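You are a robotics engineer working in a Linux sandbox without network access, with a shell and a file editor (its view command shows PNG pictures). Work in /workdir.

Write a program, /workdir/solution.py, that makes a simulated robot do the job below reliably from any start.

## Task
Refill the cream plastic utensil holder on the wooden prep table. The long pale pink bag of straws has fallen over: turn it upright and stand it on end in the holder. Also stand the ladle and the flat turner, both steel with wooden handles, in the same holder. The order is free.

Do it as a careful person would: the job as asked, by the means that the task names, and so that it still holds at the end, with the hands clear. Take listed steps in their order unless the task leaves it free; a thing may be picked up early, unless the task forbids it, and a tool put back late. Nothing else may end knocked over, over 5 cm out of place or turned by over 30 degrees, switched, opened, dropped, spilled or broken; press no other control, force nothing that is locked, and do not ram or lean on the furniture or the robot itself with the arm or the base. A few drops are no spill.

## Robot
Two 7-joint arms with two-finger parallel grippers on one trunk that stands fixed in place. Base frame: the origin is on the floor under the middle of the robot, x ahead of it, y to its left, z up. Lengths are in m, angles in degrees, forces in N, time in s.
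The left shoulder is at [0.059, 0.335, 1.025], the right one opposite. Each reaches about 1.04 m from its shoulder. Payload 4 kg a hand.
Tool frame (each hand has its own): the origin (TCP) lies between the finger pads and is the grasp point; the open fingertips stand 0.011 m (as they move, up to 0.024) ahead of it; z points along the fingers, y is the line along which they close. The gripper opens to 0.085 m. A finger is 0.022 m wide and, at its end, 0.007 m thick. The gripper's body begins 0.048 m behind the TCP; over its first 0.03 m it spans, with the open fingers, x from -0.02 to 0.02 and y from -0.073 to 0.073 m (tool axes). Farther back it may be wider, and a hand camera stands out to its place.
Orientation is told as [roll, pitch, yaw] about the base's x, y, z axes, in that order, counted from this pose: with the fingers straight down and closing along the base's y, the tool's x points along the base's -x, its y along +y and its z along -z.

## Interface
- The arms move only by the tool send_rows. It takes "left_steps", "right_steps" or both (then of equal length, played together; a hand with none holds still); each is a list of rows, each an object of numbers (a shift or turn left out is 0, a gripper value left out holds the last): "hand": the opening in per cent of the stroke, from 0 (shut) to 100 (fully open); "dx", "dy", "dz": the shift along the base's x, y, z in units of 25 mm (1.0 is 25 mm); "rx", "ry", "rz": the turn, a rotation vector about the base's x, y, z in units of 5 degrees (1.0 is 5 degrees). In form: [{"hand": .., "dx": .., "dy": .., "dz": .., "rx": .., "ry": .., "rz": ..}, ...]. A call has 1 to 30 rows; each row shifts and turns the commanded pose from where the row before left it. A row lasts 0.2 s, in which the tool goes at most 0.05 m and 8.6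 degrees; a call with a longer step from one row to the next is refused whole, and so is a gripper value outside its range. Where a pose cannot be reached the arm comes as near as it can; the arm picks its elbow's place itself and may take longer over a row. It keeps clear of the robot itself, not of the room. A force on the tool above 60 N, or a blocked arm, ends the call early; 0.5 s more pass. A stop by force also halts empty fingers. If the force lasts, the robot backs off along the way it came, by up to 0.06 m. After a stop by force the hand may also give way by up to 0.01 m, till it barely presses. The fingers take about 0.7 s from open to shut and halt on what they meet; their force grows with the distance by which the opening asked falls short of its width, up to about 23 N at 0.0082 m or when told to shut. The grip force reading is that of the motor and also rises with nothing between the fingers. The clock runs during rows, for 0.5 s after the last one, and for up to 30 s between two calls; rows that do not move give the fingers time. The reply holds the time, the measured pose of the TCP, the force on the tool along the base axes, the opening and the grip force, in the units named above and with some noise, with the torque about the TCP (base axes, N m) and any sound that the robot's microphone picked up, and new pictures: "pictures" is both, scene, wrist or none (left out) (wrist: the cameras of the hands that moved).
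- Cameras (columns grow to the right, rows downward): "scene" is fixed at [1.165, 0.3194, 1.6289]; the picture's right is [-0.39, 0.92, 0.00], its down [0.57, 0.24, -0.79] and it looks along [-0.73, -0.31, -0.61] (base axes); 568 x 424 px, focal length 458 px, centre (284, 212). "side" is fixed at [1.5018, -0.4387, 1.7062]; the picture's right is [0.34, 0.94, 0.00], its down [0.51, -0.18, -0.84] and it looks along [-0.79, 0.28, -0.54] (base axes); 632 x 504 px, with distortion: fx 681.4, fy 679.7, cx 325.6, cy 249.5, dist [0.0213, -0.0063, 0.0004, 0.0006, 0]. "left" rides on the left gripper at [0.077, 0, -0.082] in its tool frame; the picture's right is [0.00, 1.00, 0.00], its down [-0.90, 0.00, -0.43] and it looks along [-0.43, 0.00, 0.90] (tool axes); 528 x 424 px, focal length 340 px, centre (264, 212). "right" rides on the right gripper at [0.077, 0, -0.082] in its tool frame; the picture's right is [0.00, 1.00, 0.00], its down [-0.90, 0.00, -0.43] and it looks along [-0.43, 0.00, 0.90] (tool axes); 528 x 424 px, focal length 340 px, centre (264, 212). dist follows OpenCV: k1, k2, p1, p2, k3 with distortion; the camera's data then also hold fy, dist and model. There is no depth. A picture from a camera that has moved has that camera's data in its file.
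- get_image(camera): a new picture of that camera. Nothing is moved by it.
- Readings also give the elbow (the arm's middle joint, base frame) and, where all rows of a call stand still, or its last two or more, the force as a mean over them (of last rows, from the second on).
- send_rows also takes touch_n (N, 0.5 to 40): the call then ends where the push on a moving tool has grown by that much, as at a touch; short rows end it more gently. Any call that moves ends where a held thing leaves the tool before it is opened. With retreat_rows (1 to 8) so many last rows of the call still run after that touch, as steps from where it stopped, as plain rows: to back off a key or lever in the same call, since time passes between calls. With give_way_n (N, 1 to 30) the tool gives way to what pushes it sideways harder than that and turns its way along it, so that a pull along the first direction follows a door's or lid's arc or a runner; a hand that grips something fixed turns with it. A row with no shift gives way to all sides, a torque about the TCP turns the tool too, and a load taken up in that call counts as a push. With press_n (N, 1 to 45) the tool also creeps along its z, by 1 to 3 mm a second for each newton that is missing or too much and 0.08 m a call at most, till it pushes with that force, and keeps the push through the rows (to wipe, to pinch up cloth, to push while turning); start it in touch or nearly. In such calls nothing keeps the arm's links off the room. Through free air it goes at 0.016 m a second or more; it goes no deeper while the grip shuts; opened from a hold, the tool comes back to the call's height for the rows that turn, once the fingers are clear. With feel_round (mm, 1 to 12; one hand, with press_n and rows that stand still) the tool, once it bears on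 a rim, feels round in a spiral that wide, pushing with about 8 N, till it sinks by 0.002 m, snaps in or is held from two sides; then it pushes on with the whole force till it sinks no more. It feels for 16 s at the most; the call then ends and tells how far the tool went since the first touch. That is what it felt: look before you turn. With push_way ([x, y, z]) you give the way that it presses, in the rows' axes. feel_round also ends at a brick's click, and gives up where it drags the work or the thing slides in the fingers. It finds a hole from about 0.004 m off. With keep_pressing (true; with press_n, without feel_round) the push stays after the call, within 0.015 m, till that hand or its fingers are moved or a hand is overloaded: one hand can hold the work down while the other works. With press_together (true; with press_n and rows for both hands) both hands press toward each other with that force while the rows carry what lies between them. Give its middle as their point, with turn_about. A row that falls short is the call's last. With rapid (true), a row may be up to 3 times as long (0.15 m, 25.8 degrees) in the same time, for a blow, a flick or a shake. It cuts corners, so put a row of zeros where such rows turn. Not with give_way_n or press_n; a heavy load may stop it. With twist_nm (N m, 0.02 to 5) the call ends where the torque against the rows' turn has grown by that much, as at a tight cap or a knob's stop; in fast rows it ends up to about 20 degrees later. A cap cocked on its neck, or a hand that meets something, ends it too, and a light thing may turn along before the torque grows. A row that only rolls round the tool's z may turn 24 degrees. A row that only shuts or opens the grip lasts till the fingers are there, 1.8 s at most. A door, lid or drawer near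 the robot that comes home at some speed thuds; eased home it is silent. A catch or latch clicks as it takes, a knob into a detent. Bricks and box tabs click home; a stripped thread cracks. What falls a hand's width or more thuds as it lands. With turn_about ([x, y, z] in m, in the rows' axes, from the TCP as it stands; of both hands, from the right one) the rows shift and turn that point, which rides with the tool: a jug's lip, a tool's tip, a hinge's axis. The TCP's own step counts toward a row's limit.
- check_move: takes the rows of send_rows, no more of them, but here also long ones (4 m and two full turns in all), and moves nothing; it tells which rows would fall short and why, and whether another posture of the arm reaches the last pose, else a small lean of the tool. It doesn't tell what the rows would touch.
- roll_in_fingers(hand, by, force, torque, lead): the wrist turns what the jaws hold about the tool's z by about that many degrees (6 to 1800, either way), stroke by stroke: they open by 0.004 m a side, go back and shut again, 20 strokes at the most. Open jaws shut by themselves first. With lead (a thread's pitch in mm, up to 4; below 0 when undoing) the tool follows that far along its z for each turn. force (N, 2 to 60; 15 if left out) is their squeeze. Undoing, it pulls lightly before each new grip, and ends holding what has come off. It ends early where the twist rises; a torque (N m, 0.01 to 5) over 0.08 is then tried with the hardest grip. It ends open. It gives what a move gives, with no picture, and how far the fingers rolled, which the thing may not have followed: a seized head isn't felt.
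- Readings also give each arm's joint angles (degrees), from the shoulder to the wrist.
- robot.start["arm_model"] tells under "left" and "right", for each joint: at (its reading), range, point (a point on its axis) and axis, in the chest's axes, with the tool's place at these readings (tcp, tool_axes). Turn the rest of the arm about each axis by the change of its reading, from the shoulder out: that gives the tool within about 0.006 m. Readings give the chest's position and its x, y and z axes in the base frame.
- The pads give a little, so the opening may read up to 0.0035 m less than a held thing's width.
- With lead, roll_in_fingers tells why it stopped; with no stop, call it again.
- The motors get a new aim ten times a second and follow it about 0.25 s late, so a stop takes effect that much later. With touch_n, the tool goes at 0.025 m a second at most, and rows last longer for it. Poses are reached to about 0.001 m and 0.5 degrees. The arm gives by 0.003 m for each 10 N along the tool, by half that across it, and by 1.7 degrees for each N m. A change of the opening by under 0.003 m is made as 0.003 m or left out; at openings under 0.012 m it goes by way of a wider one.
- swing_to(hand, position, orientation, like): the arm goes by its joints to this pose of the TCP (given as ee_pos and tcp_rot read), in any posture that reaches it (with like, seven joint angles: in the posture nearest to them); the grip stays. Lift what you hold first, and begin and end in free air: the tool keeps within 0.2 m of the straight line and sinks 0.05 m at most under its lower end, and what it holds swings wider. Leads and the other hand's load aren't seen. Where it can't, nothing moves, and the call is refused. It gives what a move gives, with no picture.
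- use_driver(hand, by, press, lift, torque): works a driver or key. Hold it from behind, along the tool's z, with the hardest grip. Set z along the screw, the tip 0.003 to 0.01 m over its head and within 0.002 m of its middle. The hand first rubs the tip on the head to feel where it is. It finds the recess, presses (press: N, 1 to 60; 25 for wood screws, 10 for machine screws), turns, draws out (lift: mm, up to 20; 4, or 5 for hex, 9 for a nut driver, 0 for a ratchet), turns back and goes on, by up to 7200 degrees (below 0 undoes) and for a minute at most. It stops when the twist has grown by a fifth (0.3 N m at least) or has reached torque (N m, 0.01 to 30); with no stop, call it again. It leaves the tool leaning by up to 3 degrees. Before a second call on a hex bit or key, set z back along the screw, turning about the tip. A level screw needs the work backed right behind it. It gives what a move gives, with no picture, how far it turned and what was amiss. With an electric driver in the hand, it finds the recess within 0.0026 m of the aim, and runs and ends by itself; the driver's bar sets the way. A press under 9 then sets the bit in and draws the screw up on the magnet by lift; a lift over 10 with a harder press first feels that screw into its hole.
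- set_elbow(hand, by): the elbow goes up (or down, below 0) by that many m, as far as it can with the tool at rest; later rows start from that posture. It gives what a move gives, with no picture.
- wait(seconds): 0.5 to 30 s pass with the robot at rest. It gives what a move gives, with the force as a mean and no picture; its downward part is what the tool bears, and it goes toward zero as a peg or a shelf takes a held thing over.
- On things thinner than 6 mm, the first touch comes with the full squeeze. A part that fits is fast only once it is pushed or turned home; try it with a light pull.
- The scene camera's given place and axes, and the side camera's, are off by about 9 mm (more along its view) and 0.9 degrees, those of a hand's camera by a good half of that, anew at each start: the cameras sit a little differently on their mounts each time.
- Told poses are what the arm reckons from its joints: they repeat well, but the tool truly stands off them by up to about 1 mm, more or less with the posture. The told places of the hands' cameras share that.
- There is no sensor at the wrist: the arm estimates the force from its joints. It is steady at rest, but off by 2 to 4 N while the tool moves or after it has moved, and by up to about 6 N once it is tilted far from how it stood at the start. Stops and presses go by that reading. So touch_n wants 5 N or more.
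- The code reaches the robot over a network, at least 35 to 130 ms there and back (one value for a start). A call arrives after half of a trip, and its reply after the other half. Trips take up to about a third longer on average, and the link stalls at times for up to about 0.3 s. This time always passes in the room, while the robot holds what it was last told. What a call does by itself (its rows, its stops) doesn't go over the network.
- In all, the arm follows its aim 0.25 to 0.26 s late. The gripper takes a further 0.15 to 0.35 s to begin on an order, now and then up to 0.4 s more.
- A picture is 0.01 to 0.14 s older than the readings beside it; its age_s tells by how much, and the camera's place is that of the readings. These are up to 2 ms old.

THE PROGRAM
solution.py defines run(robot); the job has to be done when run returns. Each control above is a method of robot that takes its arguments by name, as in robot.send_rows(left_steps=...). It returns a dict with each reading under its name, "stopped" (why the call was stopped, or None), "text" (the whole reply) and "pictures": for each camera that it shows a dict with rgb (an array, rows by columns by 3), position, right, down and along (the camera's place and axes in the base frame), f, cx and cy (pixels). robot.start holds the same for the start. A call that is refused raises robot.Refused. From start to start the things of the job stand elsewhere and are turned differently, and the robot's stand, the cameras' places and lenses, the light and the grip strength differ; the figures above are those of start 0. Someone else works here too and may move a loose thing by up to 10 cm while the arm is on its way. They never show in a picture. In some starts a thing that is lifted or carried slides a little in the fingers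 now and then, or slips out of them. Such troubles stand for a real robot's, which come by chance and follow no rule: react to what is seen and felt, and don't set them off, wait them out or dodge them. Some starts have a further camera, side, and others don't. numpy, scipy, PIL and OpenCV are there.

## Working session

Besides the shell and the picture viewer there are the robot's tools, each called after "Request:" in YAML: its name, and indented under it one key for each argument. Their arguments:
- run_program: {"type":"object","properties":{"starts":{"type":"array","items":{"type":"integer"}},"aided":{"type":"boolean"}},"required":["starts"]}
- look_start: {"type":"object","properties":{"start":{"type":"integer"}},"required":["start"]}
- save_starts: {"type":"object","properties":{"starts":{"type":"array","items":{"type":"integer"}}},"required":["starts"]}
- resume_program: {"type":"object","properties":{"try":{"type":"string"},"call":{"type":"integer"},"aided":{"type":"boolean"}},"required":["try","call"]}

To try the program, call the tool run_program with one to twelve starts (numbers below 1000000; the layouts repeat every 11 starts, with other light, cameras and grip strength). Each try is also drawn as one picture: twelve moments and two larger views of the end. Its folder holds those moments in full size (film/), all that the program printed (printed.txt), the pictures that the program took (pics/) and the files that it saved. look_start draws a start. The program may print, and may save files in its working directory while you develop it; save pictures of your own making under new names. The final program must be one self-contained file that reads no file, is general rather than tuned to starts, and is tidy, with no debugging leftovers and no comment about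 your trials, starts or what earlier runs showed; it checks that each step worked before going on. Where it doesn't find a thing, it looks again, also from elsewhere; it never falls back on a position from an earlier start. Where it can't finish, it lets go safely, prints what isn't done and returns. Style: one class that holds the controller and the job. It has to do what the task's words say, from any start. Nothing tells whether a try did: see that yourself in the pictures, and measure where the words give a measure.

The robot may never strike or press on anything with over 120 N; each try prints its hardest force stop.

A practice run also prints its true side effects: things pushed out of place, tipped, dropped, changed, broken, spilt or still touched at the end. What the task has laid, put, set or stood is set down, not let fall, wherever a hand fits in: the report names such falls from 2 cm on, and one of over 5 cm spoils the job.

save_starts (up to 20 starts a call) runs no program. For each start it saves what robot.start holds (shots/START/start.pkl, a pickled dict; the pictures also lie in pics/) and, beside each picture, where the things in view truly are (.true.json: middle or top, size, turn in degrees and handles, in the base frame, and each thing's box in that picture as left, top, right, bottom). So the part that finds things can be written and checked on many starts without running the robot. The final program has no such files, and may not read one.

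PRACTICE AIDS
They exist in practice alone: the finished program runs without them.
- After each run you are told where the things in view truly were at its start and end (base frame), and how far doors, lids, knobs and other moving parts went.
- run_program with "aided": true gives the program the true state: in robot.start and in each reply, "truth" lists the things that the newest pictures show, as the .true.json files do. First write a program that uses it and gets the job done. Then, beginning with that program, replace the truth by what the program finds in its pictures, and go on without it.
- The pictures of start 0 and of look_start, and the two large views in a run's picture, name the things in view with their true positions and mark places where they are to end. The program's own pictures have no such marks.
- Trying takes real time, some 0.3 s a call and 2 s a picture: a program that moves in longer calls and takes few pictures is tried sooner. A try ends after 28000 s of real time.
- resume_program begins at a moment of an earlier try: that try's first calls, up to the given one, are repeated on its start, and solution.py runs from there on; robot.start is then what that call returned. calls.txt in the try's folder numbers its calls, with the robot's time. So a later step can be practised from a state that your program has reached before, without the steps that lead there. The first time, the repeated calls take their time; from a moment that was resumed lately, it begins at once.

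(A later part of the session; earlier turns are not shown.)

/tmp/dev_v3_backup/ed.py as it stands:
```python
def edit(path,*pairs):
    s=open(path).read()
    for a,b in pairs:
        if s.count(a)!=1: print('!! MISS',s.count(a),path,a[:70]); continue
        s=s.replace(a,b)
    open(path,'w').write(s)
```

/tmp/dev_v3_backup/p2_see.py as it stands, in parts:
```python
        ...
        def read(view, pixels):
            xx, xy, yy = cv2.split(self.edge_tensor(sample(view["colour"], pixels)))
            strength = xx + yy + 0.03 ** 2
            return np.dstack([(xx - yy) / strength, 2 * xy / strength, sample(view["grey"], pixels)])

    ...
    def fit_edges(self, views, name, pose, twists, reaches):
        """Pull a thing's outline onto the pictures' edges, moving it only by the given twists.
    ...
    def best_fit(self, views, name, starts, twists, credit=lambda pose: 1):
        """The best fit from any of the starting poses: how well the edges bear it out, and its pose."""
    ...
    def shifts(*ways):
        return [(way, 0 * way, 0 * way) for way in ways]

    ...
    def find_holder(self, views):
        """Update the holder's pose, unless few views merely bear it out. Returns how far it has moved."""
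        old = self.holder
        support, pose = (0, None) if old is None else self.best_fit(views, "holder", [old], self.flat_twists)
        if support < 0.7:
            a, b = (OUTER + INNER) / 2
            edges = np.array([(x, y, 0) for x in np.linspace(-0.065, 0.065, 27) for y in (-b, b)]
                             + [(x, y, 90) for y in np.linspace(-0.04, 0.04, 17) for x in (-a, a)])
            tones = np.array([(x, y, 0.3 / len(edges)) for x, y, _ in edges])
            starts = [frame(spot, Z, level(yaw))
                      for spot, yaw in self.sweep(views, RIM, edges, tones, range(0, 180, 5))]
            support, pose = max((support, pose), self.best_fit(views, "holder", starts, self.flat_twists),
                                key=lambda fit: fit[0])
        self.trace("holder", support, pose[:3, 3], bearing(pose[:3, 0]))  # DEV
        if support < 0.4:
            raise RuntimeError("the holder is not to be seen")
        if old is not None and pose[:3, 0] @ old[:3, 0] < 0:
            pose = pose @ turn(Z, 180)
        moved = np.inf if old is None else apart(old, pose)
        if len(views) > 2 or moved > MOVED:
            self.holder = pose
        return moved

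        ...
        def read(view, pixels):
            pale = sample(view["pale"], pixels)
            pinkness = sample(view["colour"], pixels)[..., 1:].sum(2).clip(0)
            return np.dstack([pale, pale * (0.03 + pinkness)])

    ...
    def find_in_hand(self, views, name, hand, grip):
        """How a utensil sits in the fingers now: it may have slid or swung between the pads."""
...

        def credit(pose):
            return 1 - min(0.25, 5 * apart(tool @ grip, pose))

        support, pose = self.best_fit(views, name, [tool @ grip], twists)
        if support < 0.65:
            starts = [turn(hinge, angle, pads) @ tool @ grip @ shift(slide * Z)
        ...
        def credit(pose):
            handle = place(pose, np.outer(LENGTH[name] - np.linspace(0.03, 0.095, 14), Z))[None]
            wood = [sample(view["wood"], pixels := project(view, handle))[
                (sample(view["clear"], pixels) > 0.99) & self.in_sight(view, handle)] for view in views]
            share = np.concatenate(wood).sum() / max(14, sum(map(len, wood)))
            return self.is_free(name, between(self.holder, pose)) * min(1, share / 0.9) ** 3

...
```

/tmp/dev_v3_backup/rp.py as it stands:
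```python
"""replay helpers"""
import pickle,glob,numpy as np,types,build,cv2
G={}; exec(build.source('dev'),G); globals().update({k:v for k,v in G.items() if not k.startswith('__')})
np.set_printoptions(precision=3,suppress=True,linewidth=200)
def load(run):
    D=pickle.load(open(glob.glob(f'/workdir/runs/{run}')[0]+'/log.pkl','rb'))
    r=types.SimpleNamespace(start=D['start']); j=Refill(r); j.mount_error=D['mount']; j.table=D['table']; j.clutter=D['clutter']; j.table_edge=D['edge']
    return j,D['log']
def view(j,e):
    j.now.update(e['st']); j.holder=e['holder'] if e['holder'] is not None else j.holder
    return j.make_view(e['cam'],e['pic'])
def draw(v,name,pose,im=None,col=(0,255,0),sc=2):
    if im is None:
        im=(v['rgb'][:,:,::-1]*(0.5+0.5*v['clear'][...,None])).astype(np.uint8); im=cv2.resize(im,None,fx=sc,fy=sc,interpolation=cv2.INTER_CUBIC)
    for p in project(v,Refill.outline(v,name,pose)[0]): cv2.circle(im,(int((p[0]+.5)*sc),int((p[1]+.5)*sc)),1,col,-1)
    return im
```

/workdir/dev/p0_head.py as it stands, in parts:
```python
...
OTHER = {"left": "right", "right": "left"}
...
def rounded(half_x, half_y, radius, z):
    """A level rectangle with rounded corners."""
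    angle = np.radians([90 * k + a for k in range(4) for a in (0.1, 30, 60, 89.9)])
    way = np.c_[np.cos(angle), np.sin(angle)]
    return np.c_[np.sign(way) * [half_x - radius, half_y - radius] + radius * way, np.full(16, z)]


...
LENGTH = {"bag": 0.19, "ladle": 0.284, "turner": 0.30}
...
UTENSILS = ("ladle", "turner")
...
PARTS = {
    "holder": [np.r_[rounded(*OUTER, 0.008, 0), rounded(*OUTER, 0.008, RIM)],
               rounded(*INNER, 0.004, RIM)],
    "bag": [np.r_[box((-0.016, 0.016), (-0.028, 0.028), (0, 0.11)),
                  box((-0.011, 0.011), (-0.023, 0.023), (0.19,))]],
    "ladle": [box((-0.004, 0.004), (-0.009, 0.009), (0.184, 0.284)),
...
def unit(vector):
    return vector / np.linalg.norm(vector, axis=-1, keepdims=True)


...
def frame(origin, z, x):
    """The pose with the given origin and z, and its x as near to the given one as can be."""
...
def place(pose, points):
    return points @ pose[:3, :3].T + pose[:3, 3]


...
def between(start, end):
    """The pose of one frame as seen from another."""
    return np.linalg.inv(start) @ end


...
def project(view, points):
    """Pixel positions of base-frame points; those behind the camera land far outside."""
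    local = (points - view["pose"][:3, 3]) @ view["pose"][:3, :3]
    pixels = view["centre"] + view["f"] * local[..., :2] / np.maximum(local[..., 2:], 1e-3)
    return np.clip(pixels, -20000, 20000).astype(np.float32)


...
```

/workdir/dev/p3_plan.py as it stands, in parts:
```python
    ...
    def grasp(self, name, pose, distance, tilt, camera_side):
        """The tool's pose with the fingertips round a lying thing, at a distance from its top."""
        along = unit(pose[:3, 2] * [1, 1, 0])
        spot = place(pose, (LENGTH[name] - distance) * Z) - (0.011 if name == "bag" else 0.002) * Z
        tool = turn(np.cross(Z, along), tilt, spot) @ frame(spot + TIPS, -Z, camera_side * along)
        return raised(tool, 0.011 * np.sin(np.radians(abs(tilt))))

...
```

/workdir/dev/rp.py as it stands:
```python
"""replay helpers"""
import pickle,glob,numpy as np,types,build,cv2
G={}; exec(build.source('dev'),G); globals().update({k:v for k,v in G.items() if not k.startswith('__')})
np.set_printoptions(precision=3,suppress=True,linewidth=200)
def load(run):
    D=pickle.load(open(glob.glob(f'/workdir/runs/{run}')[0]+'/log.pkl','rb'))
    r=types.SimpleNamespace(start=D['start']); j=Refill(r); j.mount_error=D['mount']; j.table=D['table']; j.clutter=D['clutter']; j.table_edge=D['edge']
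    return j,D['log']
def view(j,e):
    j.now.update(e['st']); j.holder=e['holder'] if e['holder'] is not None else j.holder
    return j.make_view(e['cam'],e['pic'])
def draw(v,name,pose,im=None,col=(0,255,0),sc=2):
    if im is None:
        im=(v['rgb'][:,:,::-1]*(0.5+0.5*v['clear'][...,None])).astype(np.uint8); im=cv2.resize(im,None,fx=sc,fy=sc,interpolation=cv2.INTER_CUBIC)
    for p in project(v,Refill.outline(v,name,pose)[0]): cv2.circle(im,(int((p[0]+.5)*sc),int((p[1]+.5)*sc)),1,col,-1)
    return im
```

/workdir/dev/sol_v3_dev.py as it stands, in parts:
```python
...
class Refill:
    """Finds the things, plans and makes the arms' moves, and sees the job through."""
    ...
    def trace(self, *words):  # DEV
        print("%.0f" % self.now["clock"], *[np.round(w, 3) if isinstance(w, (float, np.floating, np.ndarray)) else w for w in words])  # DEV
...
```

```bash
cd /workdir; for s in 920 901 1; do echo "=== $s"; grep -v "moved\|holder 0\.\|again\|straws" runs/017_start$s/trace.txt | cut -c1-140 | tail -n +8 | head -75; done
```

```text
=== 920
41 way right 0.488 (0.023, 15, 1) heading -7.81 [-0.03   0.     0.018]
44 bag 0.194 0.023 [ 0.525 -0.361  0.795] 79.41
46 bag 0.207 0.022 [ 0.525 -0.359  0.795] 79.17
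48 bag 0.228 0.026 [ 0.525 -0.357  0.795] 78.608
51   felt right [ 0.54  -0.282  0.81 ] [-0. -0. -0.] [0.0, 0.1, 0.3]
54   grip right 0 0.002 34.4
63 hang 2022 839 [-0.009 -0.019 -0.154]
68 outside 0 0
71   felt right [0.542 0.002 0.975] [ 0.     0.    -0.001] [-1.7, 2.2, 0.3]
72   grip right 0.012 0.013 0.0
75   grip right 0.03 0.03 0.1
86 == ladle real 399.927
108 watch [ 0.192 -0.075  1.192] [ 0.675  0.185 -0.714] 0.923
108 way left 0.916 (0.035, 0, 1) heading -96.77 [0.034 0.015 0.001]
118   felt left [0.581 0.184 0.806] [-0.001  0.    -0.001] [-0.7, 0.0, -1.4]
120   grip left 0 0.018 39.7
128 in hand ladle 0.694 [-0.     0.    -0.001] -0.209
142 stopped stopped in row 22 (left hand): the force on the tool changed by as much as was asked; the commanded pose now l
142   felt left [ 0.451 -0.008  1.032] [ 0.001 -0.001 -0.016] [1.0, 4.1, -0.4]
144   grip left 0.045 0.045 0.0
155 == turner real 666.078
168 watch [ 0.192 -0.076  1.193] [ 0.678  0.179 -0.713] 0.925
168 way left 1.665 (0.035, 10, 1) heading -97.133 [ 0.034 -0.023  0.004]
178   felt left [0.475 0.251 0.807] [ 0.    -0.001 -0.   ] [-3.0, 0.4, 0.2]
180   grip left 0 0.018 40.3
189 in hand turner 0.603 [-0.001 -0.     0.003] 0.087
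Trouble: the turner cannot be lined up with the holder
201   felt left [0.475 0.25  0.808] [0.    0.001 0.   ] [-1.7, 0.2, 0.5]
202   grip left 0.045 0.045 0.1
224 turner 0.913 1.0 [0.476 0.368 0.784] 89.556
240 == turner real 987.191
254 watch [ 0.192 -0.076  1.193] [ 0.679  0.179 -0.712] 0.993
254 way left 2.336 (0.035, 10, 1) heading -82.122 [ 0.034 -0.021  0.004]
264   felt left [0.476 0.25  0.807] [-0.  0.  0.] [-1.1, 1.2, -0.5]
266   grip left 0 0.018 40.5
275 in hand turner 0.642 [ 0.003  0.    -0.003] -0.43
289 stopped stopped in row 22 (left hand): the force on the tool changed by as much as was asked; the commanded pose now l
289   felt left [0.463 0.077 1.049] [-0.     0.001 -0.011] [1.7, 4.5, -0.1]
291   grip left 0.045 0.045 0.1
All three stand in the holder.
314 real 1253.016
=== 901
36 way right 1.267 (0.023, 0, 1) heading 107.092 [0.03  0.    0.018]
40 bag 0.193 0.007 [ 0.575 -0.31   0.797] 79.098
41 bag 0.201 0.006 [ 0.574 -0.31   0.797] 79.007
43 bag 0.145 0.009 [ 0.576 -0.307  0.797] 80.036
46   felt right [ 0.588 -0.239  0.81 ] [ 0.  0. -0.] [0.2, -0.4, 1.1]
48   grip right 0 0.002 15.6
56 hang 1211 363 [-0.016 -0.006 -0.153]
60 outside 0 0
63   felt right [0.552 0.01  0.979] [-0.  0. -0.] [2.2, -4.8, -1.8]
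64   grip right 0.012 0.013 0.2
67   grip right 0.03 0.03 0.1
78 == ladle real 339.817
92 watch [ 0.424 -0.271  1.262] [ 0.478  0.819 -0.317] 0.955
92 way left 0.578 (0.035, 20, -1) heading -11.748 [-0.034 -0.014  0.001]
101   felt left [0.615 0.41  0.81 ] [-0.001  0.001 -0.   ] [0.3, 0.4, -0.4]
103   grip left 0 0.018 21.2
112 in hand ladle 0.579 [-0.134  0.     0.042] -31.449
119 watch [ 0.48  -0.34   1.194] [ 0.185  0.676 -0.713] -0.843
119 way left 2.008 None heading 19.255 [-0.034 -0.005  0.009]
123 in hand ladle 0.792 [ 0.003  0.    -0.002] 0.586
136 stopped stopped in row 21 (left hand): the force on the tool changed by as much as was asked; the commanded pose now l
136   felt left [ 0.503 -0.099  1.05 ] [-0.001  0.001 -0.019] [0.8, 0.6, 0.4]
137   grip left 0.045 0.045 0.1
Trouble: the ladle is not seen in the holder
180 turner 0.911 1.0 [0.521 0.338 0.786] 89.846
180 turner 0.911 1.0 [0.521 0.338 0.786] 89.846
180 turner 0.911 1.0 [0.521 0.338 0.786] 89.846
199 == turner real 815.153
216 watch [ 0.488 -0.301  1.263] [ 0.242  0.917 -0.317] -0.86
216 way left 0.542 (0.035, 20, 1) heading 15.88 [-0.026 -0.023  0.004]
225   felt left [0.519 0.215 0.81 ] [ 0.001 -0.    -0.   ] [-1.3, -0.6, 0.7]
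227   grip left 0 0.018 20.8
228 stopped stopped in row 5 (left hand): the held thing left the tool; the commanded pose is now the measured one
Trouble: stopped in row 5 (left hand): the held thing left the tool; the commanded pose is now the measured one
248 turner 0.927 1.0 [0.521 0.334 0.786] 89.621
262 == turner real 1036.441
281 watch [ 0.478 -0.341  1.194] [ 0.176  0.679 -0.713] 0.7
281 way left 1.426 (0.035, 20, 1) heading 30.907 [-0.026 -0.021  0.004]
290   felt left [0.52 0.21 0.81] [-0. -0. -0.] [-1.5, -0.2, 0.3]
292   grip left 0 0.018 20.9
302 in hand turner 0.521 [-0.202 -0.     0.064] 42.998
Trouble: the turner cannot be lined up with the holder
316   felt left [0.52  0.211 0.81 ] [ 0.    -0.001 -0.   ] [-1.1, 0.2, 0.5]
317   grip left 0.045 0.045 0.0
343 turner 0.907 1.0 [0.522 0.334 0.786] 89.731
358 == turner real 1381.684
374 watch [ 0.49  -0.3    1.262] [ 0.249  0.915 -0.317] -0.856
374 way left 1.783 (0.035, 20, 1) heading 15.932 [-0.034 -0.023  0.004]
384   felt left [0.52  0.211 0.81 ] [ 0.    -0.001 -0.   ] [-0.9, 0.1, 0.0]
386   grip left 0 0.018 21.0
388 stopped stopped in row 9 (left hand): the held thing left the tool; the commanded pose is now the measured one
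Trouble: stopped in row 9 (left hand): the held thing left the tool; the commanded pose is now the measured one
408 turner 0.915 1.0 [0.519 0.27  0.786] 89.54
422 == turner real 1633.787
439 watch [0.561 0.312 1.13 ] [ 0.002 -0.996  0.094] -0.962
439 way right 1.784 (0.035, 10, -1) heading 16.03 [-0.026 -0.023  0.004]
449   felt right [0.517 0.154 0.808] [-0.    -0.001  0.001] [1.9, -1.5, -0.6]
451   grip right 0 0.018 20.7
460 in hand turner 0.718 [-0.015  0.     0.006] -2.916
Trouble: the turner cannot be lined up with the holder
474   felt right [0.518 0.154 0.809] [ 0.  0. -0.] [2.0, -0.6, 1.2]
475   grip right 0.045 0.045 0.0
500 turner 0.914 1.0 [0.518 0.271 0.786] 89.861
513 == turner real 1967.805
533 watch [0.562 0.312 1.13 ] [-0.    -0.996  0.092] -0.961
533 way right 2.016 (0.035, 10, -1) heading 15.975 [-0.026 -0.023  0.004]
543   felt right [0.519 0.154 0.809] [-0.001 -0.     0.   ] [2.5, -1.5, -0.4]
545   grip right 0 0.018 21.0
554 in hand turner 0.71 [-0.02   0.     0.002] -3.937
568 stopped stopped in row 22 (right hand): the force on the tool changed by as much as was asked; the commanded pose now 
568   felt right [ 0.588 -0.05   1.06 ] [-0.001 -0.    -0.019] [6.3, -0.9, 1.1]
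570   grip right 0.045 0.045 0.0
All three stand in the holder.
600 real 2298.407
=== 1
40 way right 0.703 (0.023, 8, 1) heading 95.635 [0.03  0.    0.018]
43 bag 0.2 0.007 [ 0.575 -0.309  0.794] 78.78
44 bag 0.21 0.006 [ 0.575 -0.31   0.794] 78.786
46 bag 0.177 0.01 [ 0.576 -0.307  0.794] 79.562
49   felt right [ 0.59  -0.236  0.808] [-0.  0.  0.] [2.2, -0.3, 0.7]
52   grip right 0 0.002 24.9
59 hang 2066 775 [-0.012  0.003 -0.151]
63 outside 0 0
66 stopped stopped in row 8 (right hand): the force on the tool changed by as much as was asked; the commanded pose now l
66   felt right [0.493 0.124 0.994] [-0.001  0.001 -0.018] [1.7, -2.0, 0.6]
Trouble: the bag did not go into the holder
77   felt right [ 0.589 -0.235  0.809] [ 0.001 -0.001 -0.   ] [0.0, -1.1, 1.7]
78   grip right 0.085 0.085 0.0
98 ladle 0.94 1.0 [0.623 0.358 0.783] 86.473
98 turner 0.93 1.0 [0.521 0.341 0.783] 89.909
98 bag 0.185 0.009 [ 0.592 -0.312  0.794] 95.658
98 == bag real 473.09
118 watch [0.256 0.222 1.26 ] [ 0.819 -0.477 -0.319] 0.818
118 way right 0.482 (0.023, 15, 1) heading 94.923 [0.03  0.    0.018]
120 bag 0.193 0.009 [ 0.591 -0.31   0.794] 95.529
122 bag 0.204 0.008 [ 0.591 -0.308  0.794] 95.025
123 bag 0.225 0.007 [ 0.591 -0.306  0.794] 94.893
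126   felt right [ 0.585 -0.23   0.81 ] [-0.001 -0.001 -0.   ] [1.9, 2.7, -0.2]
128   grip right 0 0.002 24.3
131 stopped stopped in row 8 (right hand): the held thing left the tool; the commanded pose is now the measured one
Trouble: stopped in row 8 (right hand): the held thing left the tool; the commanded pose is now the measured one
151 turner 0.939 1.0 [0.521 0.341 0.783] 89.967
151 ladle 0.924 1.0 [0.623 0.358 0.783] 86.525
151 bag 0.183 -0.009 [ 0.576 -0.257  0.794] 101.541
151 == bag real 684.854
169 watch [0.274 0.143 1.309] [ 0.34  -0.084 -0.937] -0.942
169 way right 0.672 (0.023, 15, 1) heading 94.953 [0.03  0.    0.018]
171 bag 0.197 -0.009 [ 0.574 -0.252  0.794] 101.177
173 bag 0.207 -0.008 [ 0.574 -0.25   0.794] 100.91
175 bag 0.226 -0.006 [ 0.573 -0.25   0.794] 100.689
178   felt right [ 0.559 -0.174  0.81 ] [-0.  0. -0.] [2.5, 0.0, -0.3]
180   grip right 0 0.002 24.6
187 hang 2370 953 [-0.002 -0.    -0.152]
191 outside 0 0
193 stopped stopped in row 7 (right hand): the force on the tool changed by as much as was asked; the commanded pose now l
195   felt right [0.492 0.127 0.972] [ 0.001  0.    -0.001] [0.3, -0.6, -0.9]
196   grip right 0.012 0.013 0.0
199   grip right 0.03 0.03 0.0
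209 == ladle real 975.97
222 watch [ 0.358 -0.155  1.259] [ 0.47   0.823 -0.319] -0.941
222 way left 0.71 (0.035, 10, 1) heading -9.386 [-0.034 -0.014  0.001]
230   felt left [0.615 0.25  0.807] [ 0.001 -0.001  0.   ] [0.9, 0.7, 0.7]
232   grip left 0 0.018 29.9
241 in hand ladle 0.327 [ 0.007 -0.     0.   ] -1.343
Trouble: the ladle is not seen in the hand
254   felt left [0.615 0.25  0.807] [ 0. -0. -0.] [0.0, -0.2, 2.5]
256   grip left 0.045 0.045 0.0
277 turner 0.941 1.0 [0.52  0.341 0.783] 89.92
277 ladle 0.933 1.0 [0.624 0.361 0.783] 86.193
290 == ladle real 1264.485
315 watch [ 0.357 -0.156  1.26 ] [ 0.471  0.822 -0.321] -0.823
315 way left 0.814 (0.035, 0, 1) heading 5.068 [-0.026 -0.015  0.001]
324   felt left [0.616 0.253 0.805] [-0.  0. -0.] [0.5, -1.0, 0.2]
326   grip left 0 0.018 29.9
336 in hand ladle 0.766 [-0.02   0.     0.002] 5.215
350 stopped stopped in row 22 (left hand): the force on the tool changed by as much as was asked; the commanded pose now l
350   felt left [0.525 0.049 1.032] [ 0.     0.    -0.016] [1.6, -2.8, -2.8]
351   grip left 0.045 0.045 0.1
360 == turner real 1563.475
381 watch [ 0.22  -0.075  1.191] [ 0.606  0.35  -0.714] 0.864
381 way left 2.556 (0.085, -15, 1) heading -90.08 [0.55  0.491 0.783]
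390   felt left [0.52  0.283 0.808] [-0.  0. -0.] [0.0, 0.0, -0.2]
392   grip left 0 0.0 24.5
Trouble: the fingers did not close on the turner
393   grip left 0.045 0.045 0.0
413 turner 0.925 1.0 [0.58  0.398 0.783] 90.953
426 == turner real 1786.681
451 watch [ 0.358 -0.156  1.26 ] [ 0.471  0.821 -0.322] 0.819
451 way left 1.815 (0.035, 10, -1) heading 5.223 [-0.026  0.023  0.004]
465   felt left [0.582 0.279 0.806] [-0.  0.  0.] [-0.5, -1.1, -1.1]
```

```bash
cd /workdir; awk '$1>=150 && $1<=190' runs/017_start920/trace.txt | cut -c1-200; echo; awk '$1>=455 && $1<=462' runs/017_start901/trace.txt | cut -c1-200; echo;  awk '$1>=312 && $1<=316' runs/017_start16/trace.txt | cut -c1-200; cd dev; python3 hist.py '017_start1' | cut -c1-150 | head -20; grep "holder 0" ../runs/017_start1/trace.txt | head -8
```

```text
155 holder 0.808 [0.501 0.007 0.78 ] 172.867
155 ladle in holder 0.607 [0.035 0.015 0.001] [0.039 0.124 0.991]
155 straws 4056 [-0.068 -0.032  0.03 ] [-0.043  0.008  0.098] [-0.012  0.044  0.198]
155 == turner real 666.078
168 watch [ 0.192 -0.076  1.193] [ 0.678  0.179 -0.713] 0.925
168 way left 1.665 (0.035, 10, 1) heading -97.133 [ 0.034 -0.023  0.004]
171   moved left [0.475 0.25  1.057] [21. 18.  4. 84.  8. 81. 72.] 0.085
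171 again turner 0.968 0.001
173   moved left [0.475 0.25  0.927] [ 22.  24.   6. 100.   8.  59.  70.] 0.045
173 again turner 0.923 0.0
174   moved left [0.474 0.249 0.852] [ 22.  31.   6. 105.   9.  47.  67.] 0.045
174 holder 0.522 [0.504 0.008 0.78 ] 171.51
174 again turner 0.861 0.002
178   felt left [0.475 0.251 0.807] [ 0.    -0.001 -0.   ] [-3.0, 0.4, 0.2]
180   grip left 0 0.018 40.3
183   moved left [0.475 0.25  1.057] [21. 17.  5. 84.  8. 81. 72.] 0.018
187   moved left [0.476 0.08  1.294] [-10.  22.  -5.  85. -79. 100. 108.] 0.018
189 holder 0.562 [ 0.672 -0.584  0.78 ] 100.089
189 in hand turner 0.603 [-0.001 -0.     0.003] 0.087

459   moved right [ 0.59  -0.049  1.301] [ 45.   1.   6. 101.  79.  22.  96.] 0.018
460 holder 0.79 [ 0.564 -0.034  0.782] 106.605
460 in hand turner 0.718 [-0.015  0.     0.006] -2.916

313   moved left [0.491 0.012 1.299] [ 34.  -6. -19. 107.  78.  33. -88.] 0.018
315 holder 0.578 [0.628 0.471 0.78 ] 68.955
315 in hand turner 0.836 [-0.001  0.     0.003] 0.082
-- 017_start1
19 63 bag c[39 -7 152] top234 23 20 142|4 -11 66|35 -44 90|74 -1 225
53 191 bag c[40 -5 140] top226 38 23 127|2 -6 54|30 -40 77|76 -6 219
55 202 bag c[49 1 87] top177 59 30 123|21 20 24|45 -34 49|65 -23 86
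85 350 ladle c[-31 -24 139] foot[-24 -6 -2] top[-38 -43 280] lean8
114 493 turner c[-23 34 149] foot[-23 47 0] top[-23 21 298] lean5
20 holder 0.887 [0.496 0.081 0.78 ] 95.635
46 holder 0.867 [0.496 0.082 0.779] 95.318
59 holder 0.891 [0.496 0.082 0.779] 95.193
98 holder 0.89 [0.496 0.083 0.779] 94.923
123 holder 0.932 [0.495 0.083 0.779] 94.317
151 holder 0.901 [0.496 0.083 0.779] 94.953
175 holder 0.85 [0.497 0.083 0.779] 94.242
187 holder 0.845 [0.497 0.083 0.779] 94.286
```

```bash
cd /workdir/dev; cat fake.py; python3 - <<'E'
from rp import *
ims=[]
for run,t in (('017_start920',189),('017_start16',315),('017_start16',244),('017_start1',241),('017_start901',460),('017_start901',302)):
    j,L=load(run)
    i=[i for i,e in enumerate(L) if e['by'] in('aim','<listcomp>') and abs(e['st']['clock']-t)<2][0]; print(run,i)
    v=view(j,L[i]); im=draw(v,'holder',j.holder,sc=1.2); ims.append(im)
cv2.imwrite('m.png',np.vstack([np.hstack(ims[:3]),np.hstack(ims[3:])]))
E
```

```text
"""Offline helpers: load the dev build, a kinematic fake robot, truth poses."""
import pickle, json, sys, time, glob
sys.path.insert(0,'/workdir/dev'); import build
exec(build.source('dev'))
class Refused(Exception): pass
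class Fake:
    Refused=Refused
    def __init__(self,s):
        self.start=pickle.load(open(f'/workdir/shots/{s}/start.pkl','rb')); self.calls=0; self.checks=0
    def _go(self,hand,rows):
        j=self.job; pose=j.pose(hand); path=[]; op=j.opening(hand)
        for r in rows:
            new=shift(pose[:3,3]+0.025*np.array([r.get(k,0) for k in ('dx','dy','dz')]))
            new[:3,:3]=Rotation.from_rotvec(np.radians(5)*np.array([r.get(k,0.) for k in ('rx','ry','rz')])).as_matrix()@pose[:3,:3]
            path.append(new); pose=new
            if 'hand' in r: op=r['hand']/100*STROKE
        q,room,_=j.follow(hand,j.joints(hand)[None],np.array(path)[None])
        return q[0],(-1 if np.linalg.norm(_[0,5::6]-np.array(path)[:,:3,3],axis=1).max()>0.003 else 1),pose,op
    def check_move(self,**k):
        self.checks+=1
        (key,rows),=k.items()
        assert len(rows)<=30
        return {'text':'fall short' if self._go(key[:-6],rows)[1]<0 else 'ok'}
    def state(self,hand,q):
        T=self.job.chain(hand,q[None])[2]; p=T[:,:3,3]; R=T[:,:3,:3]
        return {hand+'_ee_pos':p[0],hand+'_tcp_rot':Rotation.from_matrix(R[0]@FINGERS_DOWN).as_euler('xyz',True),hand+'_joint angles':q}
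    def send_rows(self,**k):
        out={'stopped':None}
        for hand in HANDS:
            if hand+'_steps' in k:
                rows=k[hand+'_steps']; assert len(rows)<=30
                for r in rows:
                    assert np.linalg.norm([r.get(a,0) for a in ('dx','dy','dz')])<=2.0001 and np.linalg.norm([r.get(a,0) for a in ('rx','ry','rz')])<=1.72,r
                q,room,pose,op=self._go(hand,rows)
                if room<0: print('   ROOM<0',hand,q.round())
                if op==0: op=0.002 if self.job.cur=='bag' else 0.018 if self.job.grasps_tried[-1][1]<0.1 else 0.008
                out.update(self.state(hand,q)); out[hand+'_opening']=op; out[hand+'_grasp_force']=20
        out['clock']=self.job.now['clock']+0.2*len(rows)+0.7
        return out
    def wait(self,seconds): return {}
    def swing_to(self,hand,position,orientation,like):
        g=shift(position); g[:3,:3]=Rotation.from_euler('xyz',orientation,degrees=True).as_matrix()@FINGERS_DOWN
        q=self.job.follow(hand,np.array([like],float),np.array([[g,g,g]]))[0][0]
        return dict(self.state(hand,q),clock=self.job.now['clock']+np.abs(q-self.job.joints(hand)).max()/20)
def truth(s):
    T={}
    for f in sorted(glob.glob(f'/workdir/shots/{s}/pics/*.true.json')):
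        for t in json.load(open(f))['things']: T[t['name']]=t
    return T
def true_poses(T):
    P={}
    h=T['utensil holder']; P['holder']=frame(np.r_[h['centre'][:2],0.78],Z,level(h['yaw']))
    for n in ('ladle','turner'):
        t=T[n]; a=-level(t['yaw']); P[n]=frame(np.r_[t['centre'][:2],0.784]-LENGTH[n]/2*a,a,Z)
    t=T['straw bag']; a=level(t['yaw']-90); P['bag']=frame(np.r_[t['centre'][:2],0.795]-0.095*a,a,Z)
    return P
def true_clutter(T):
    bag=np.array(T['straw bag']['centre']); c=bag-0.175*level(T['straw bag']['yaw']-90)
    g=np.mgrid[-.065:.065:0.01,-.065:.065:0.01,.79:.99:0.02].reshape(3,-1).T; g=g[np.hypot(g[:,0],g[:,1])<.064]+[c[0],c[1],0]
    m=np.mgrid[.68:.8:0.01,-.36:-.14:0.01,.79:.88:0.02].reshape(3,-1).T
    b=np.mgrid[.68:.8:0.01,-.08:.55:0.01,.79:.82:0.02].reshape(3,-1).T
    return np.r_[g,m,b]
def make(s,verbose=False):
    r=Fake(s); j=Refill(r); r.job=j
    if not verbose: j.trace=lambda *a:None
    return j
017_start920 42
017_start16 81
017_start16 69
017_start1 64
017_start901 110
017_start901 74
```

View /workdir/dev/m.png

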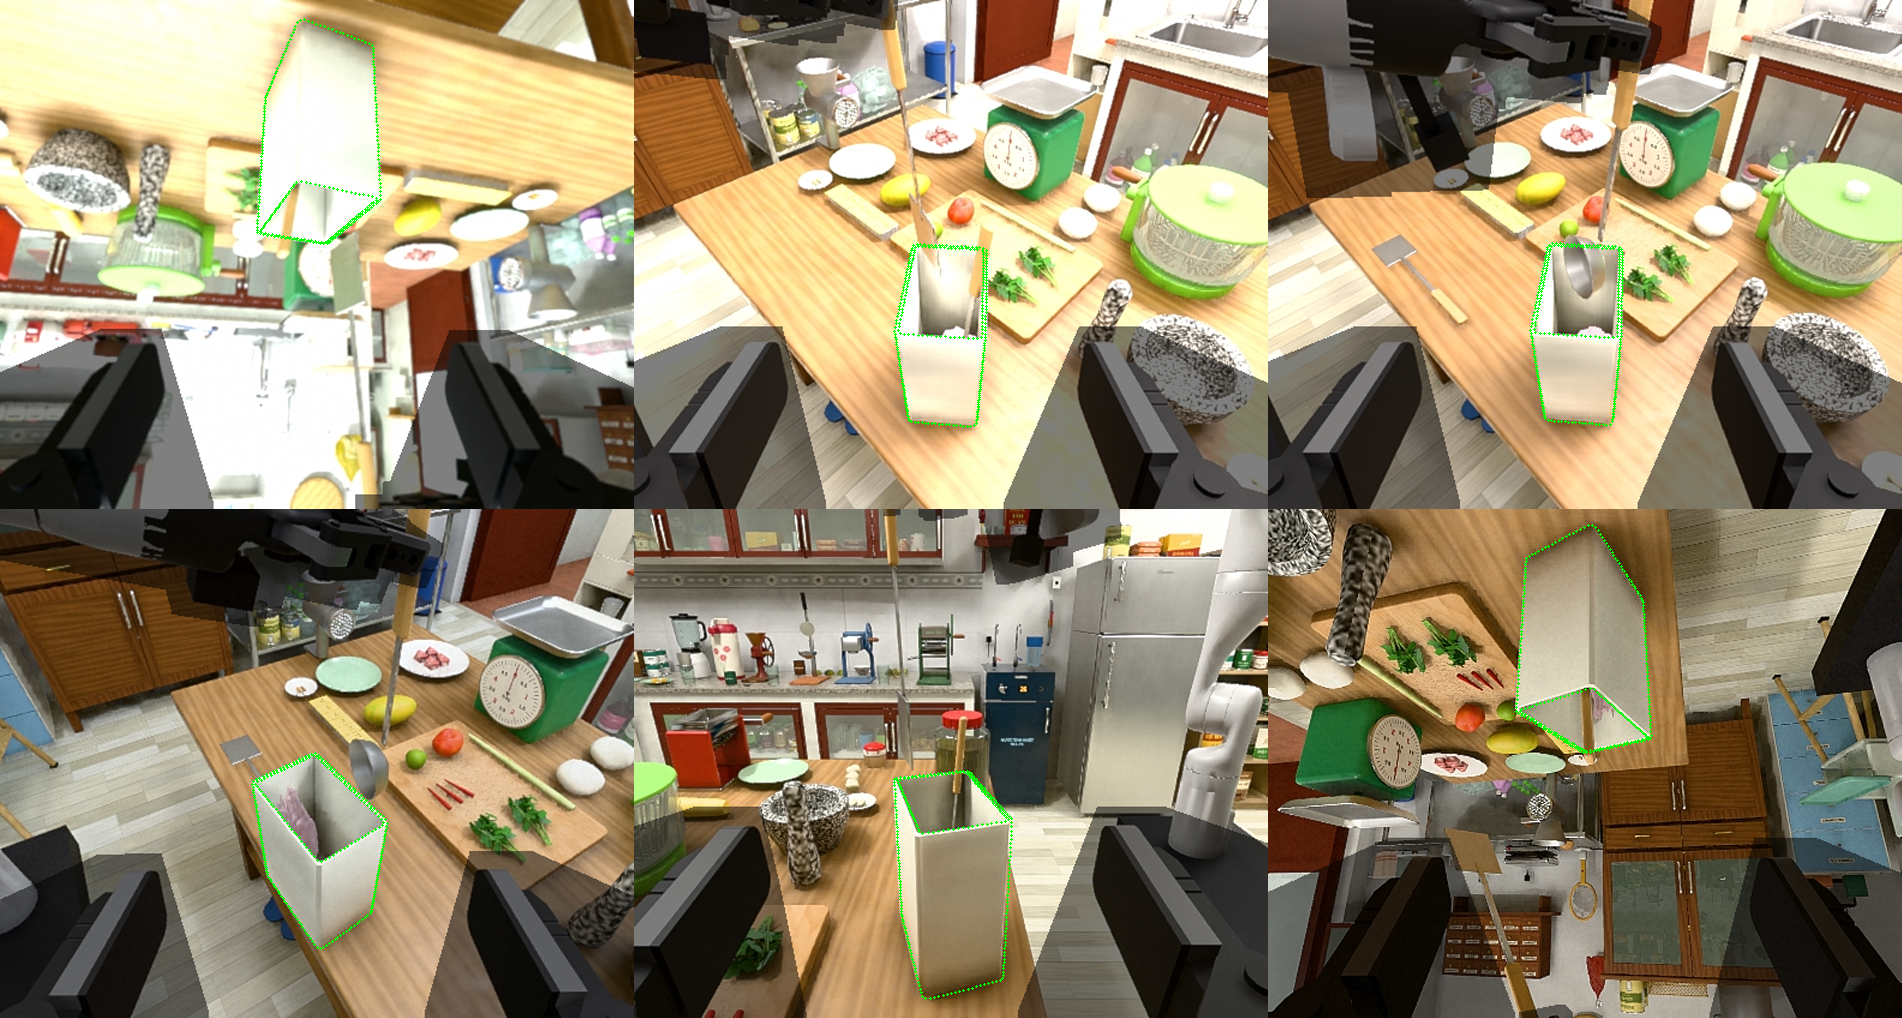

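```bash
cd /workdir/dev; python3 - <<'E'
from ed import edit
edit('p2_see.py',('''        old = self.holder
        support, pose = (0, None)''','''        def credit(pose):
            return 1 if old is None else 1 - min(0.5, 2 * np.linalg.norm((pose - old)[:3, 3]))

        old = self.holder
        support, pose = (0, None)'''),('''self.best_fit(views, "holder", starts, self.flat_twists),
                                key''','''self.best_fit(views, "holder", starts, self.flat_twists, credit),
                                key'''))
E
cat > t14.py <<'E'
"""in-hand fits of all aim looks vs truth: t14.py RUNGLOB [draw]"""
from rp import *
import sys,re,os
ims=[]
for d in sorted(glob.glob('/workdir/runs/'+sys.argv[1])):
    run=os.path.basename(d); j,L=load(run); tr=open(d+'/trace.txt').read().splitlines()
    for n,l in enumerate(tr):
        if ' in hand ' not in l: continue
        t=int(l.split()[0]); name=l.split()[3]
        c=[i for i,e in enumerate(L) if e['by']=='aim' and abs(e['st']['clock']-t)<2.5]
        if not c: continue
        e=L[c[0]]; hand=OTHER[e['cam']]; v=view(j,e)
        shape=eval(re.search(r'\(.*\)',[x for x in tr[:n] if ' way ' in x and '(' in x][-1]).group(0))
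        lying=frame(np.array([.5,0,.784]),X,Z); grip=between(j.grasp(name,lying,*shape),lying)
        j.trace=lambda *a:out.append(a); out=[]
        g=j.find_in_hand([v],name,hand,grip)
        T=[x for x in (e['truth'] or [])+(L[c[0]+1]['truth'] or []) if x['name']==name]
        pose=j.pose(hand)@(g if g is not None else grip)
        cnt=j.fit_edges([v],name,pose,j.shifts(X),(2,))[1]
        err=(place(pose,np.array([.009*(name=='ladle'),0,LENGTH[name]/2]))-T[0]['centre'])*1000 if T else np.zeros(3)
        print(run[1:],t,name,'sup',round(out[0][2],2),'ang',round(out[0][4]),'err',err.round(),cnt.tolist(),'side',round(abs(unit((v['pose'][:3,3]-place(pose,.15*Z)))@pose[:3,1]),2))
        if out[0][2]<0.6:
            p=project(v,place(pose,np.array([[0,0,.14]])))[0]*2; im=draw(v,name,pose); x=int(np.clip(p[0]-130,0,im.shape[1]-260)); y=int(np.clip(p[1]-260,0,im.shape[0]-520)); ims.append(im[y:y+520,x:x+260])
while len(ims)%6: ims.append(0*ims[0])
cv2.imwrite('m.png',np.vstack([np.hstack(ims[k:k+6]) for k in range(0,len(ims),6)]))
E
python3 t14.py '017*'
```

```text
17_start0 117 ladle sup 0.79 ang 1 err [-2.  0.  2.] [[13, 20], [48, 52], [41, 48]] side 0.73
17_start0 220 turner sup 0.69 ang 0 err [-1. -1.  2.] [[12, 21], [41, 55], [47, 57]] side 0.72
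17_start1 241 ladle sup 0.33 ang -1 err [-18.   2.  -0.] [[10, 26], [14, 52], [11, 48]] side 0.72
17_start1 336 ladle sup 0.77 ang 5 err [-1. -0.  0.] [[4, 10], [48, 51], [46, 52]] side 0.6
17_start1 480 turner sup 0.72 ang 0 err [-0. -1. -1.] [[12, 23], [47, 54], [48, 57]] side 0.71
17_start16 244 ladle sup 0.4 ang 0 err [ -0.   2. -19.] [[12, 34], [39, 52], [20, 48]] side 0.7
17_start16 315 turner sup 0.84 ang 0 err [1. 1. 2.] [[21, 22], [44, 54], [45, 57]] side 0.83
17_start16 402 turner sup 0.65 ang 1 err [ 0. -0.  3.] [[10, 17], [47, 54], [54, 57]] side 0.88
17_start4 159 ladle sup 0.83 ang 0 err [1. 0. 2.] [[23, 23], [41, 52], [31, 43]] side 0.99
17_start4 230 turner sup 0.58 ang 0 err [-1. -1.  8.] [[3, 11], [37, 54], [31, 57]] side 0.27
17_start6 116 ladle sup 0.78 ang 1 err [0. 0. 3.] [[12, 23], [50, 52], [37, 46]] side 0.69
17_start6 180 turner sup 0.77 ang -3 err [-1. -0.  4.] [[20, 21], [43, 54], [49, 57]] side 0.69
17_start901 112 ladle sup 0.57 ang -31 err [-3. -0.  3.] [[12, 24], [46, 52], [41, 45]] side 0.7
17_start901 123 ladle sup 0.61 ang -31 err [-1. -1.  1.] [[16, 28], [44, 52], [48, 49]] side 0.85
17_start901 302 turner sup 0.56 ang 43 err [ 1.  0. -0.] [[8, 17], [47, 54], [42, 43]] side 0.54
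17_start901 460 turner sup 0.73 ang -3 err [ 0.  0. -2.] [[18, 23], [49, 54], [47, 57]] side 0.99
17_start901 554 turner sup 0.7 ang -4 err [0. 1. 1.] [[18, 24], [48, 54], [46, 57]] side 0.99
17_start904 257 ladle sup 0.79 ang 3 err [-4.  1.  2.] [[11, 15], [44, 52], [44, 51]] side 0.64
17_start904 278 ladle sup 0.73 ang 3 err [-4.  1.  2.] [[13, 15], [40, 52], [43, 52]] side 0.63
17_start904 306 ladle sup 0.51 ang 1 err [-5. -0. -0.] [[12, 25], [23, 52], [29, 47]] side 0.62
17_start904 373 turner sup 0.75 ang -1 err [-1. -0.  1.] [[16, 26], [41, 55], [49, 57]] side 0.75
17_start905 130 ladle sup 0.67 ang -1 err [-0.  1.  3.] [[14, 23], [29, 52], [39, 46]] side 0.65
17_start905 197 turner sup 0.69 ang 0 err [ 0.  1. -6.] [[9, 20], [41, 54], [44, 57]] side 0.84
17_start910 110 ladle sup 0.75 ang 1 err [ 0.  1. -0.] [[15, 25], [45, 52], [39, 48]] side 0.87
17_start910 166 turner sup 0.73 ang 1 err [0. 1. 1.] [[12, 21], [45, 54], [39, 57]] side 0.82
17_start911 123 ladle sup 0.9 ang 1 err [ 0. -0.  0.] [[24, 25], [44, 52], [39, 44]] side 0.99
17_start911 188 turner sup 0.87 ang -1 err [ 1. -1.  1.] [[20, 22], [47, 55], [48, 57]] side 1.0
17_start917 161 ladle sup 0.49 ang 3 err [0. 1. 1.] [[9, 24], [41, 52], [42, 48]] side 0.84
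17_start917 449 turner sup 0.61 ang 2 err [0. 1. 3.] [[14, 26], [48, 54], [37, 57]] side 0.92
17_start920 128 ladle sup 0.69 ang 0 err [1. 0. 1.] [[13, 25], [44, 52], [34, 46]] side 0.94
17_start920 189 turner sup 0.66 ang 0 err [-0.  0.  1.] [[11, 22], [44, 55], [42, 57]] side 0.88
17_start920 275 turner sup 0.6 ang 0 err [-0. -0. -4.] [[10, 25], [45, 55], [48, 57]] side 0.97
```

View /workdir/dev/m.png

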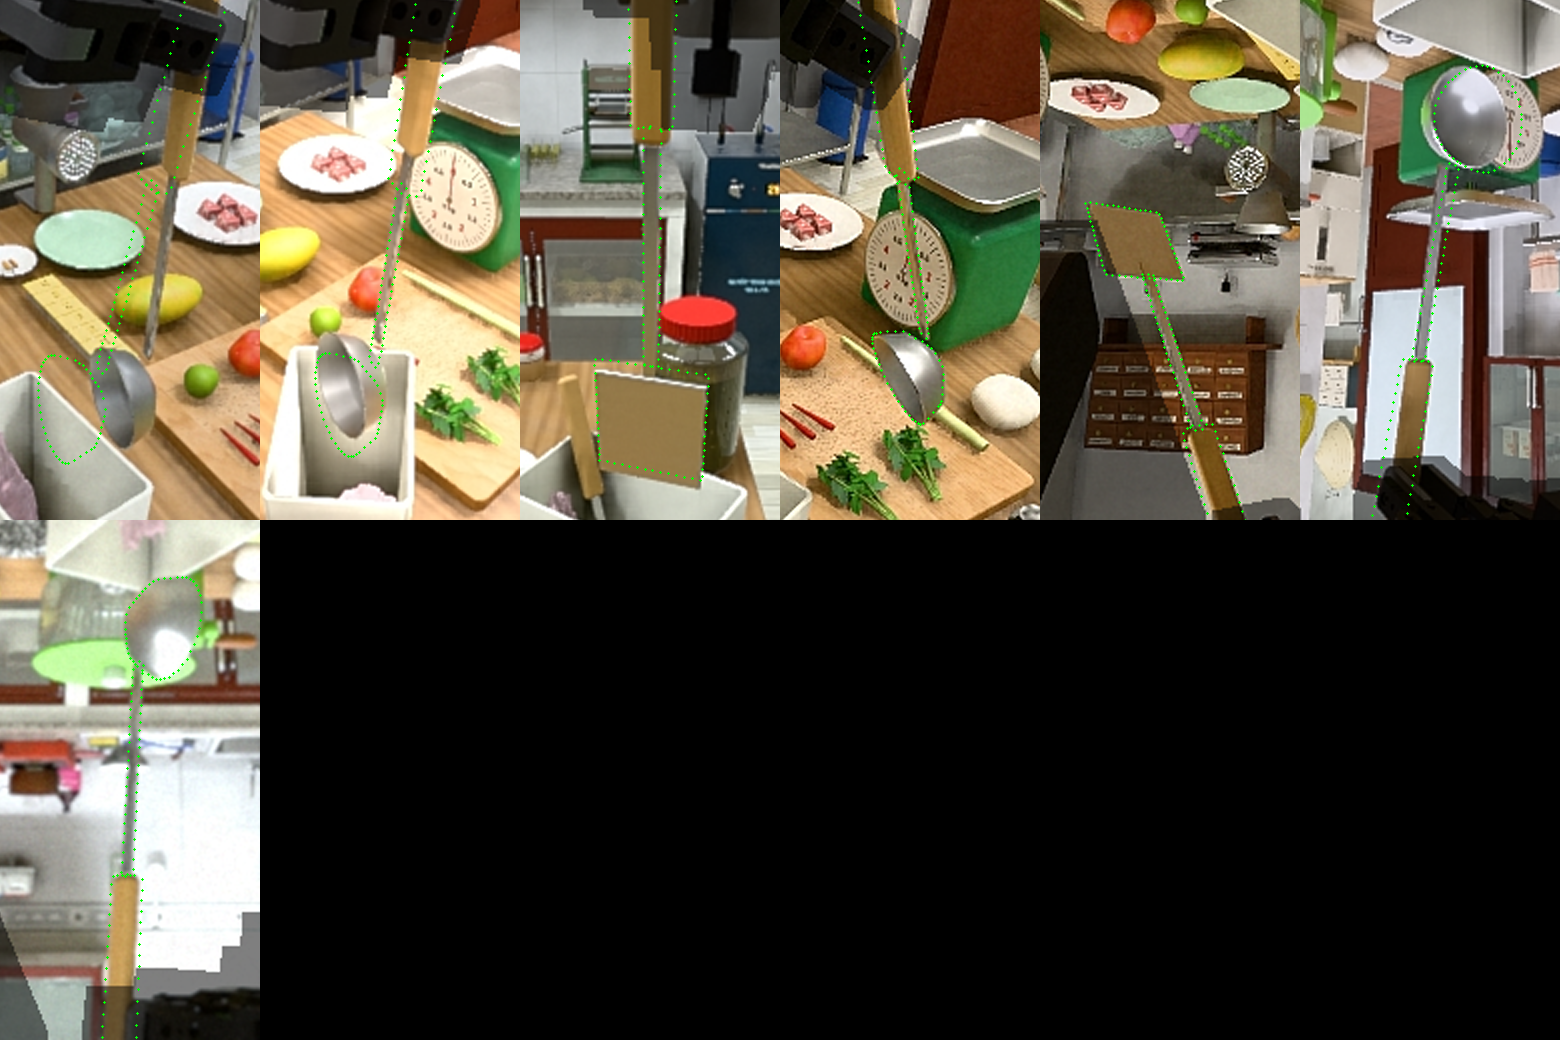

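```bash
cd /workdir/dev; cat > t15.py <<'E'
"""collect in-hand views with fitted poses -> inhand.pkl"""
from rp import *
import sys,re,os
out_all=[]
for d in sorted(glob.glob('/workdir/runs/01[67]_*')):
    run=os.path.basename(d); j,L=load(run); tr=open(d+'/trace.txt').read().splitlines()
    for n,l in enumerate(tr):
        if ' in hand ' not in l: continue
        t=int(l.split()[0]); name=l.split()[3]
        c=[i for i,e in enumerate(L) if e['by']=='aim' and abs(e['st']['clock']-t)<2.5]
        if not c: continue
        e=L[c[0]]; hand=OTHER[e['cam']]
        shape=eval(re.search(r'\(.*\)',[x for x in tr[:n] if ' way ' in x and '(' in x][-1]).group(0))
        T=[x for x in (e['truth'] or [])+(L[c[0]+1]['truth'] or []) if x['name']==name]
        out_all.append(dict(run=run,t=t,name=name,e=e,e2=L[c[0]+1],hand=hand,shape=shape,T=T[0] if T else None,mount=j.mount_error,table=j.table))
pickle.dump(dict(start=j.robot.start,items=out_all),open('inhand.pkl','wb')); print(len(out_all),out_all[0]['T'])
E
python3 t15.py; cat > t16.py <<'E'
from rp import *
import sys
D=pickle.load(open('inhand.pkl','rb')); j=Refill(types.SimpleNamespace(start=D['start']))
def items():
    for it in D['items']:
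        j.mount_error=it['mount']; j.table=it['table']; v=view(j,it['e']); name=it['name']
        lying=frame(np.array([.5,0,.784]),X,Z); yield it,v,name,between(j.grasp(name,lying,*it['shape']),lying)
if __name__=='__main__':
    good=[]
    for it,v,name,grip in items():
        out=[]; j.trace=lambda *a:out.append(a)
        g=j.find_in_hand([v],name,it['hand'],grip)
        if g is not None and out[0][2]>0.55: good.append((v,name,j.pose(it['hand'])@g,j.holder))
    print(len(good))
    for hx,hy,ch in ((4,9,0),(4,8,0),(3,9,0),(3,8,0),(4,9,2),(4,9,3),(4.5,9,3),(4,8.5,2),(3.5,8.5,2),(5,9,4),(4,9,4)):
        tot={n:0 for n in UTENSILS}
        for v,name,pose,H in good:
            j.holder=H
            sec=np.array([(sx*(hx-a),sy*(hy-b)) for sx in(1,-1) for sy in (1,-1) for a,b in ((ch*.99,0),(0,ch*.99))])/1000
            old=PARTS[name][0]; PARTS[name][0]=np.array([(*s,z) for s in sec for z in (LENGTH[name]-.1,LENGTH[name])])
            tot[name]=tot[name]+j.fit_edges([v],name,pose,j.shifts(pose[:3,0],pose[:3,2]),(2,2))[1]; PARTS[name][0]=old
        print(hx,hy,ch,{n:(t[:,0]/t[:,1]).round(2).tolist() for n,t in tot.items()})
E
python3 t16.py
```

```text
57 {'name': 'ladle', 'centre': [0.487, -0.012, 1.169], 'size': [0.284, 0.068, 0.026], 'yaw': 150.0, 'tilt': 83, 'foot_top_z': [1.025, 1.314]}
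50
4 9 0 {'ladle': [0.65, 0.8, 0.85], 'turner': [0.63, 0.83, 0.81]}
4 8 0 {'ladle': [0.68, 0.81, 0.86], 'turner': [0.68, 0.83, 0.81]}
3 9 0 {'ladle': [0.68, 0.82, 0.85], 'turner': [0.74, 0.83, 0.81]}
3 8 0 {'ladle': [0.78, 0.83, 0.85], 'turner': [0.73, 0.82, 0.81]}
4 9 2 {'ladle': [0.68, 0.83, 0.85], 'turner': [0.71, 0.82, 0.81]}
4 9 3 {'ladle': [0.77, 0.84, 0.85], 'turner': [0.76, 0.82, 0.81]}
4.5 9 3 {'ladle': [0.66, 0.83, 0.86], 'turner': [0.72, 0.83, 0.81]}
4 8.5 2 {'ladle': [0.74, 0.83, 0.85], 'turner': [0.74, 0.83, 0.81]}
3.5 8.5 2 {'ladle': [0.83, 0.84, 0.85], 'turner': [0.75, 0.82, 0.82]}
5 9 4 {'ladle': [0.63, 0.83, 0.85], 'turner': [0.71, 0.82, 0.81]}
4 9 4 {'ladle': [0.79, 0.83, 0.85], 'turner': [0.7, 0.82, 0.81]}
```

```bash
cd /workdir/dev; cat > t17.py <<'E'
from t16 import *
import time
for hx,hy,r in eval(sys.argv[1]):
    for n in UTENSILS:
        if r: PARTS[n][0]=np.r_[rounded(hx/1e3,hy/1e3,r/1e3,LENGTH[n]-.1),rounded(hx/1e3,hy/1e3,r/1e3,LENGTH[n])]
    sups=[];bad=[];t0=time.time()
    for it,v,name,grip in items():
        out=[]; j.trace=lambda *a:out.append(a)
        g=j.find_in_hand([v],name,it['hand'],grip); sups.append(out[0][2])
        pose=j.pose(it['hand'])@(g if g is not None else grip)
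        err=(place(pose,np.array([.009*(name=='ladle'),0,LENGTH[name]/2]))-it['T']['centre'])*1000 if it['T'] else np.zeros(3)
        if np.linalg.norm(err)>7 or sups[-1]<.5: bad.append((it['run'][1:],it['t'],round(float(sups[-1]),2),err.round().tolist()))
    print(hx,hy,r,np.mean(sups).round(3),round(time.time()-t0),*bad,sep=' ')
E
python3 t17.py '[(4,9,0),(3.5,8.5,3)]' > /tmp/a.txt & python3 t17.py '[(3.8,8.8,3.5),(3.5,8.8,3.4)]' > /tmp/b.txt; wait; cat /tmp/a.txt /tmp/b.txt | tr -d "',"
```

```text
4 9 0 0.683 11 (16_start901 116 0.45 [4.0 -1.0 -9.0]) (16_start904 167 0.43 [-9.0 2.0 -4.0]) (17_start1 241 0.33 [-18.0 2.0 -0.0]) (17_start16 244 0.4 [-0.0 2.0 -19.0]) (17_start4 230 0.58 [-1.0 -1.0 8.0]) (17_start917 161 0.49 [0.0 1.0 1.0])
3.5 8.5 3 0.78 9 (17_start917 449 0.71 [1.0 2.0 10.0])
3.8 8.8 3.5 0.78 9 (17_start917 449 0.71 [0.0 2.0 11.0])
3.5 8.8 3.4 0.78 10 (17_start917 449 0.72 [1.0 2.0 11.0])
```

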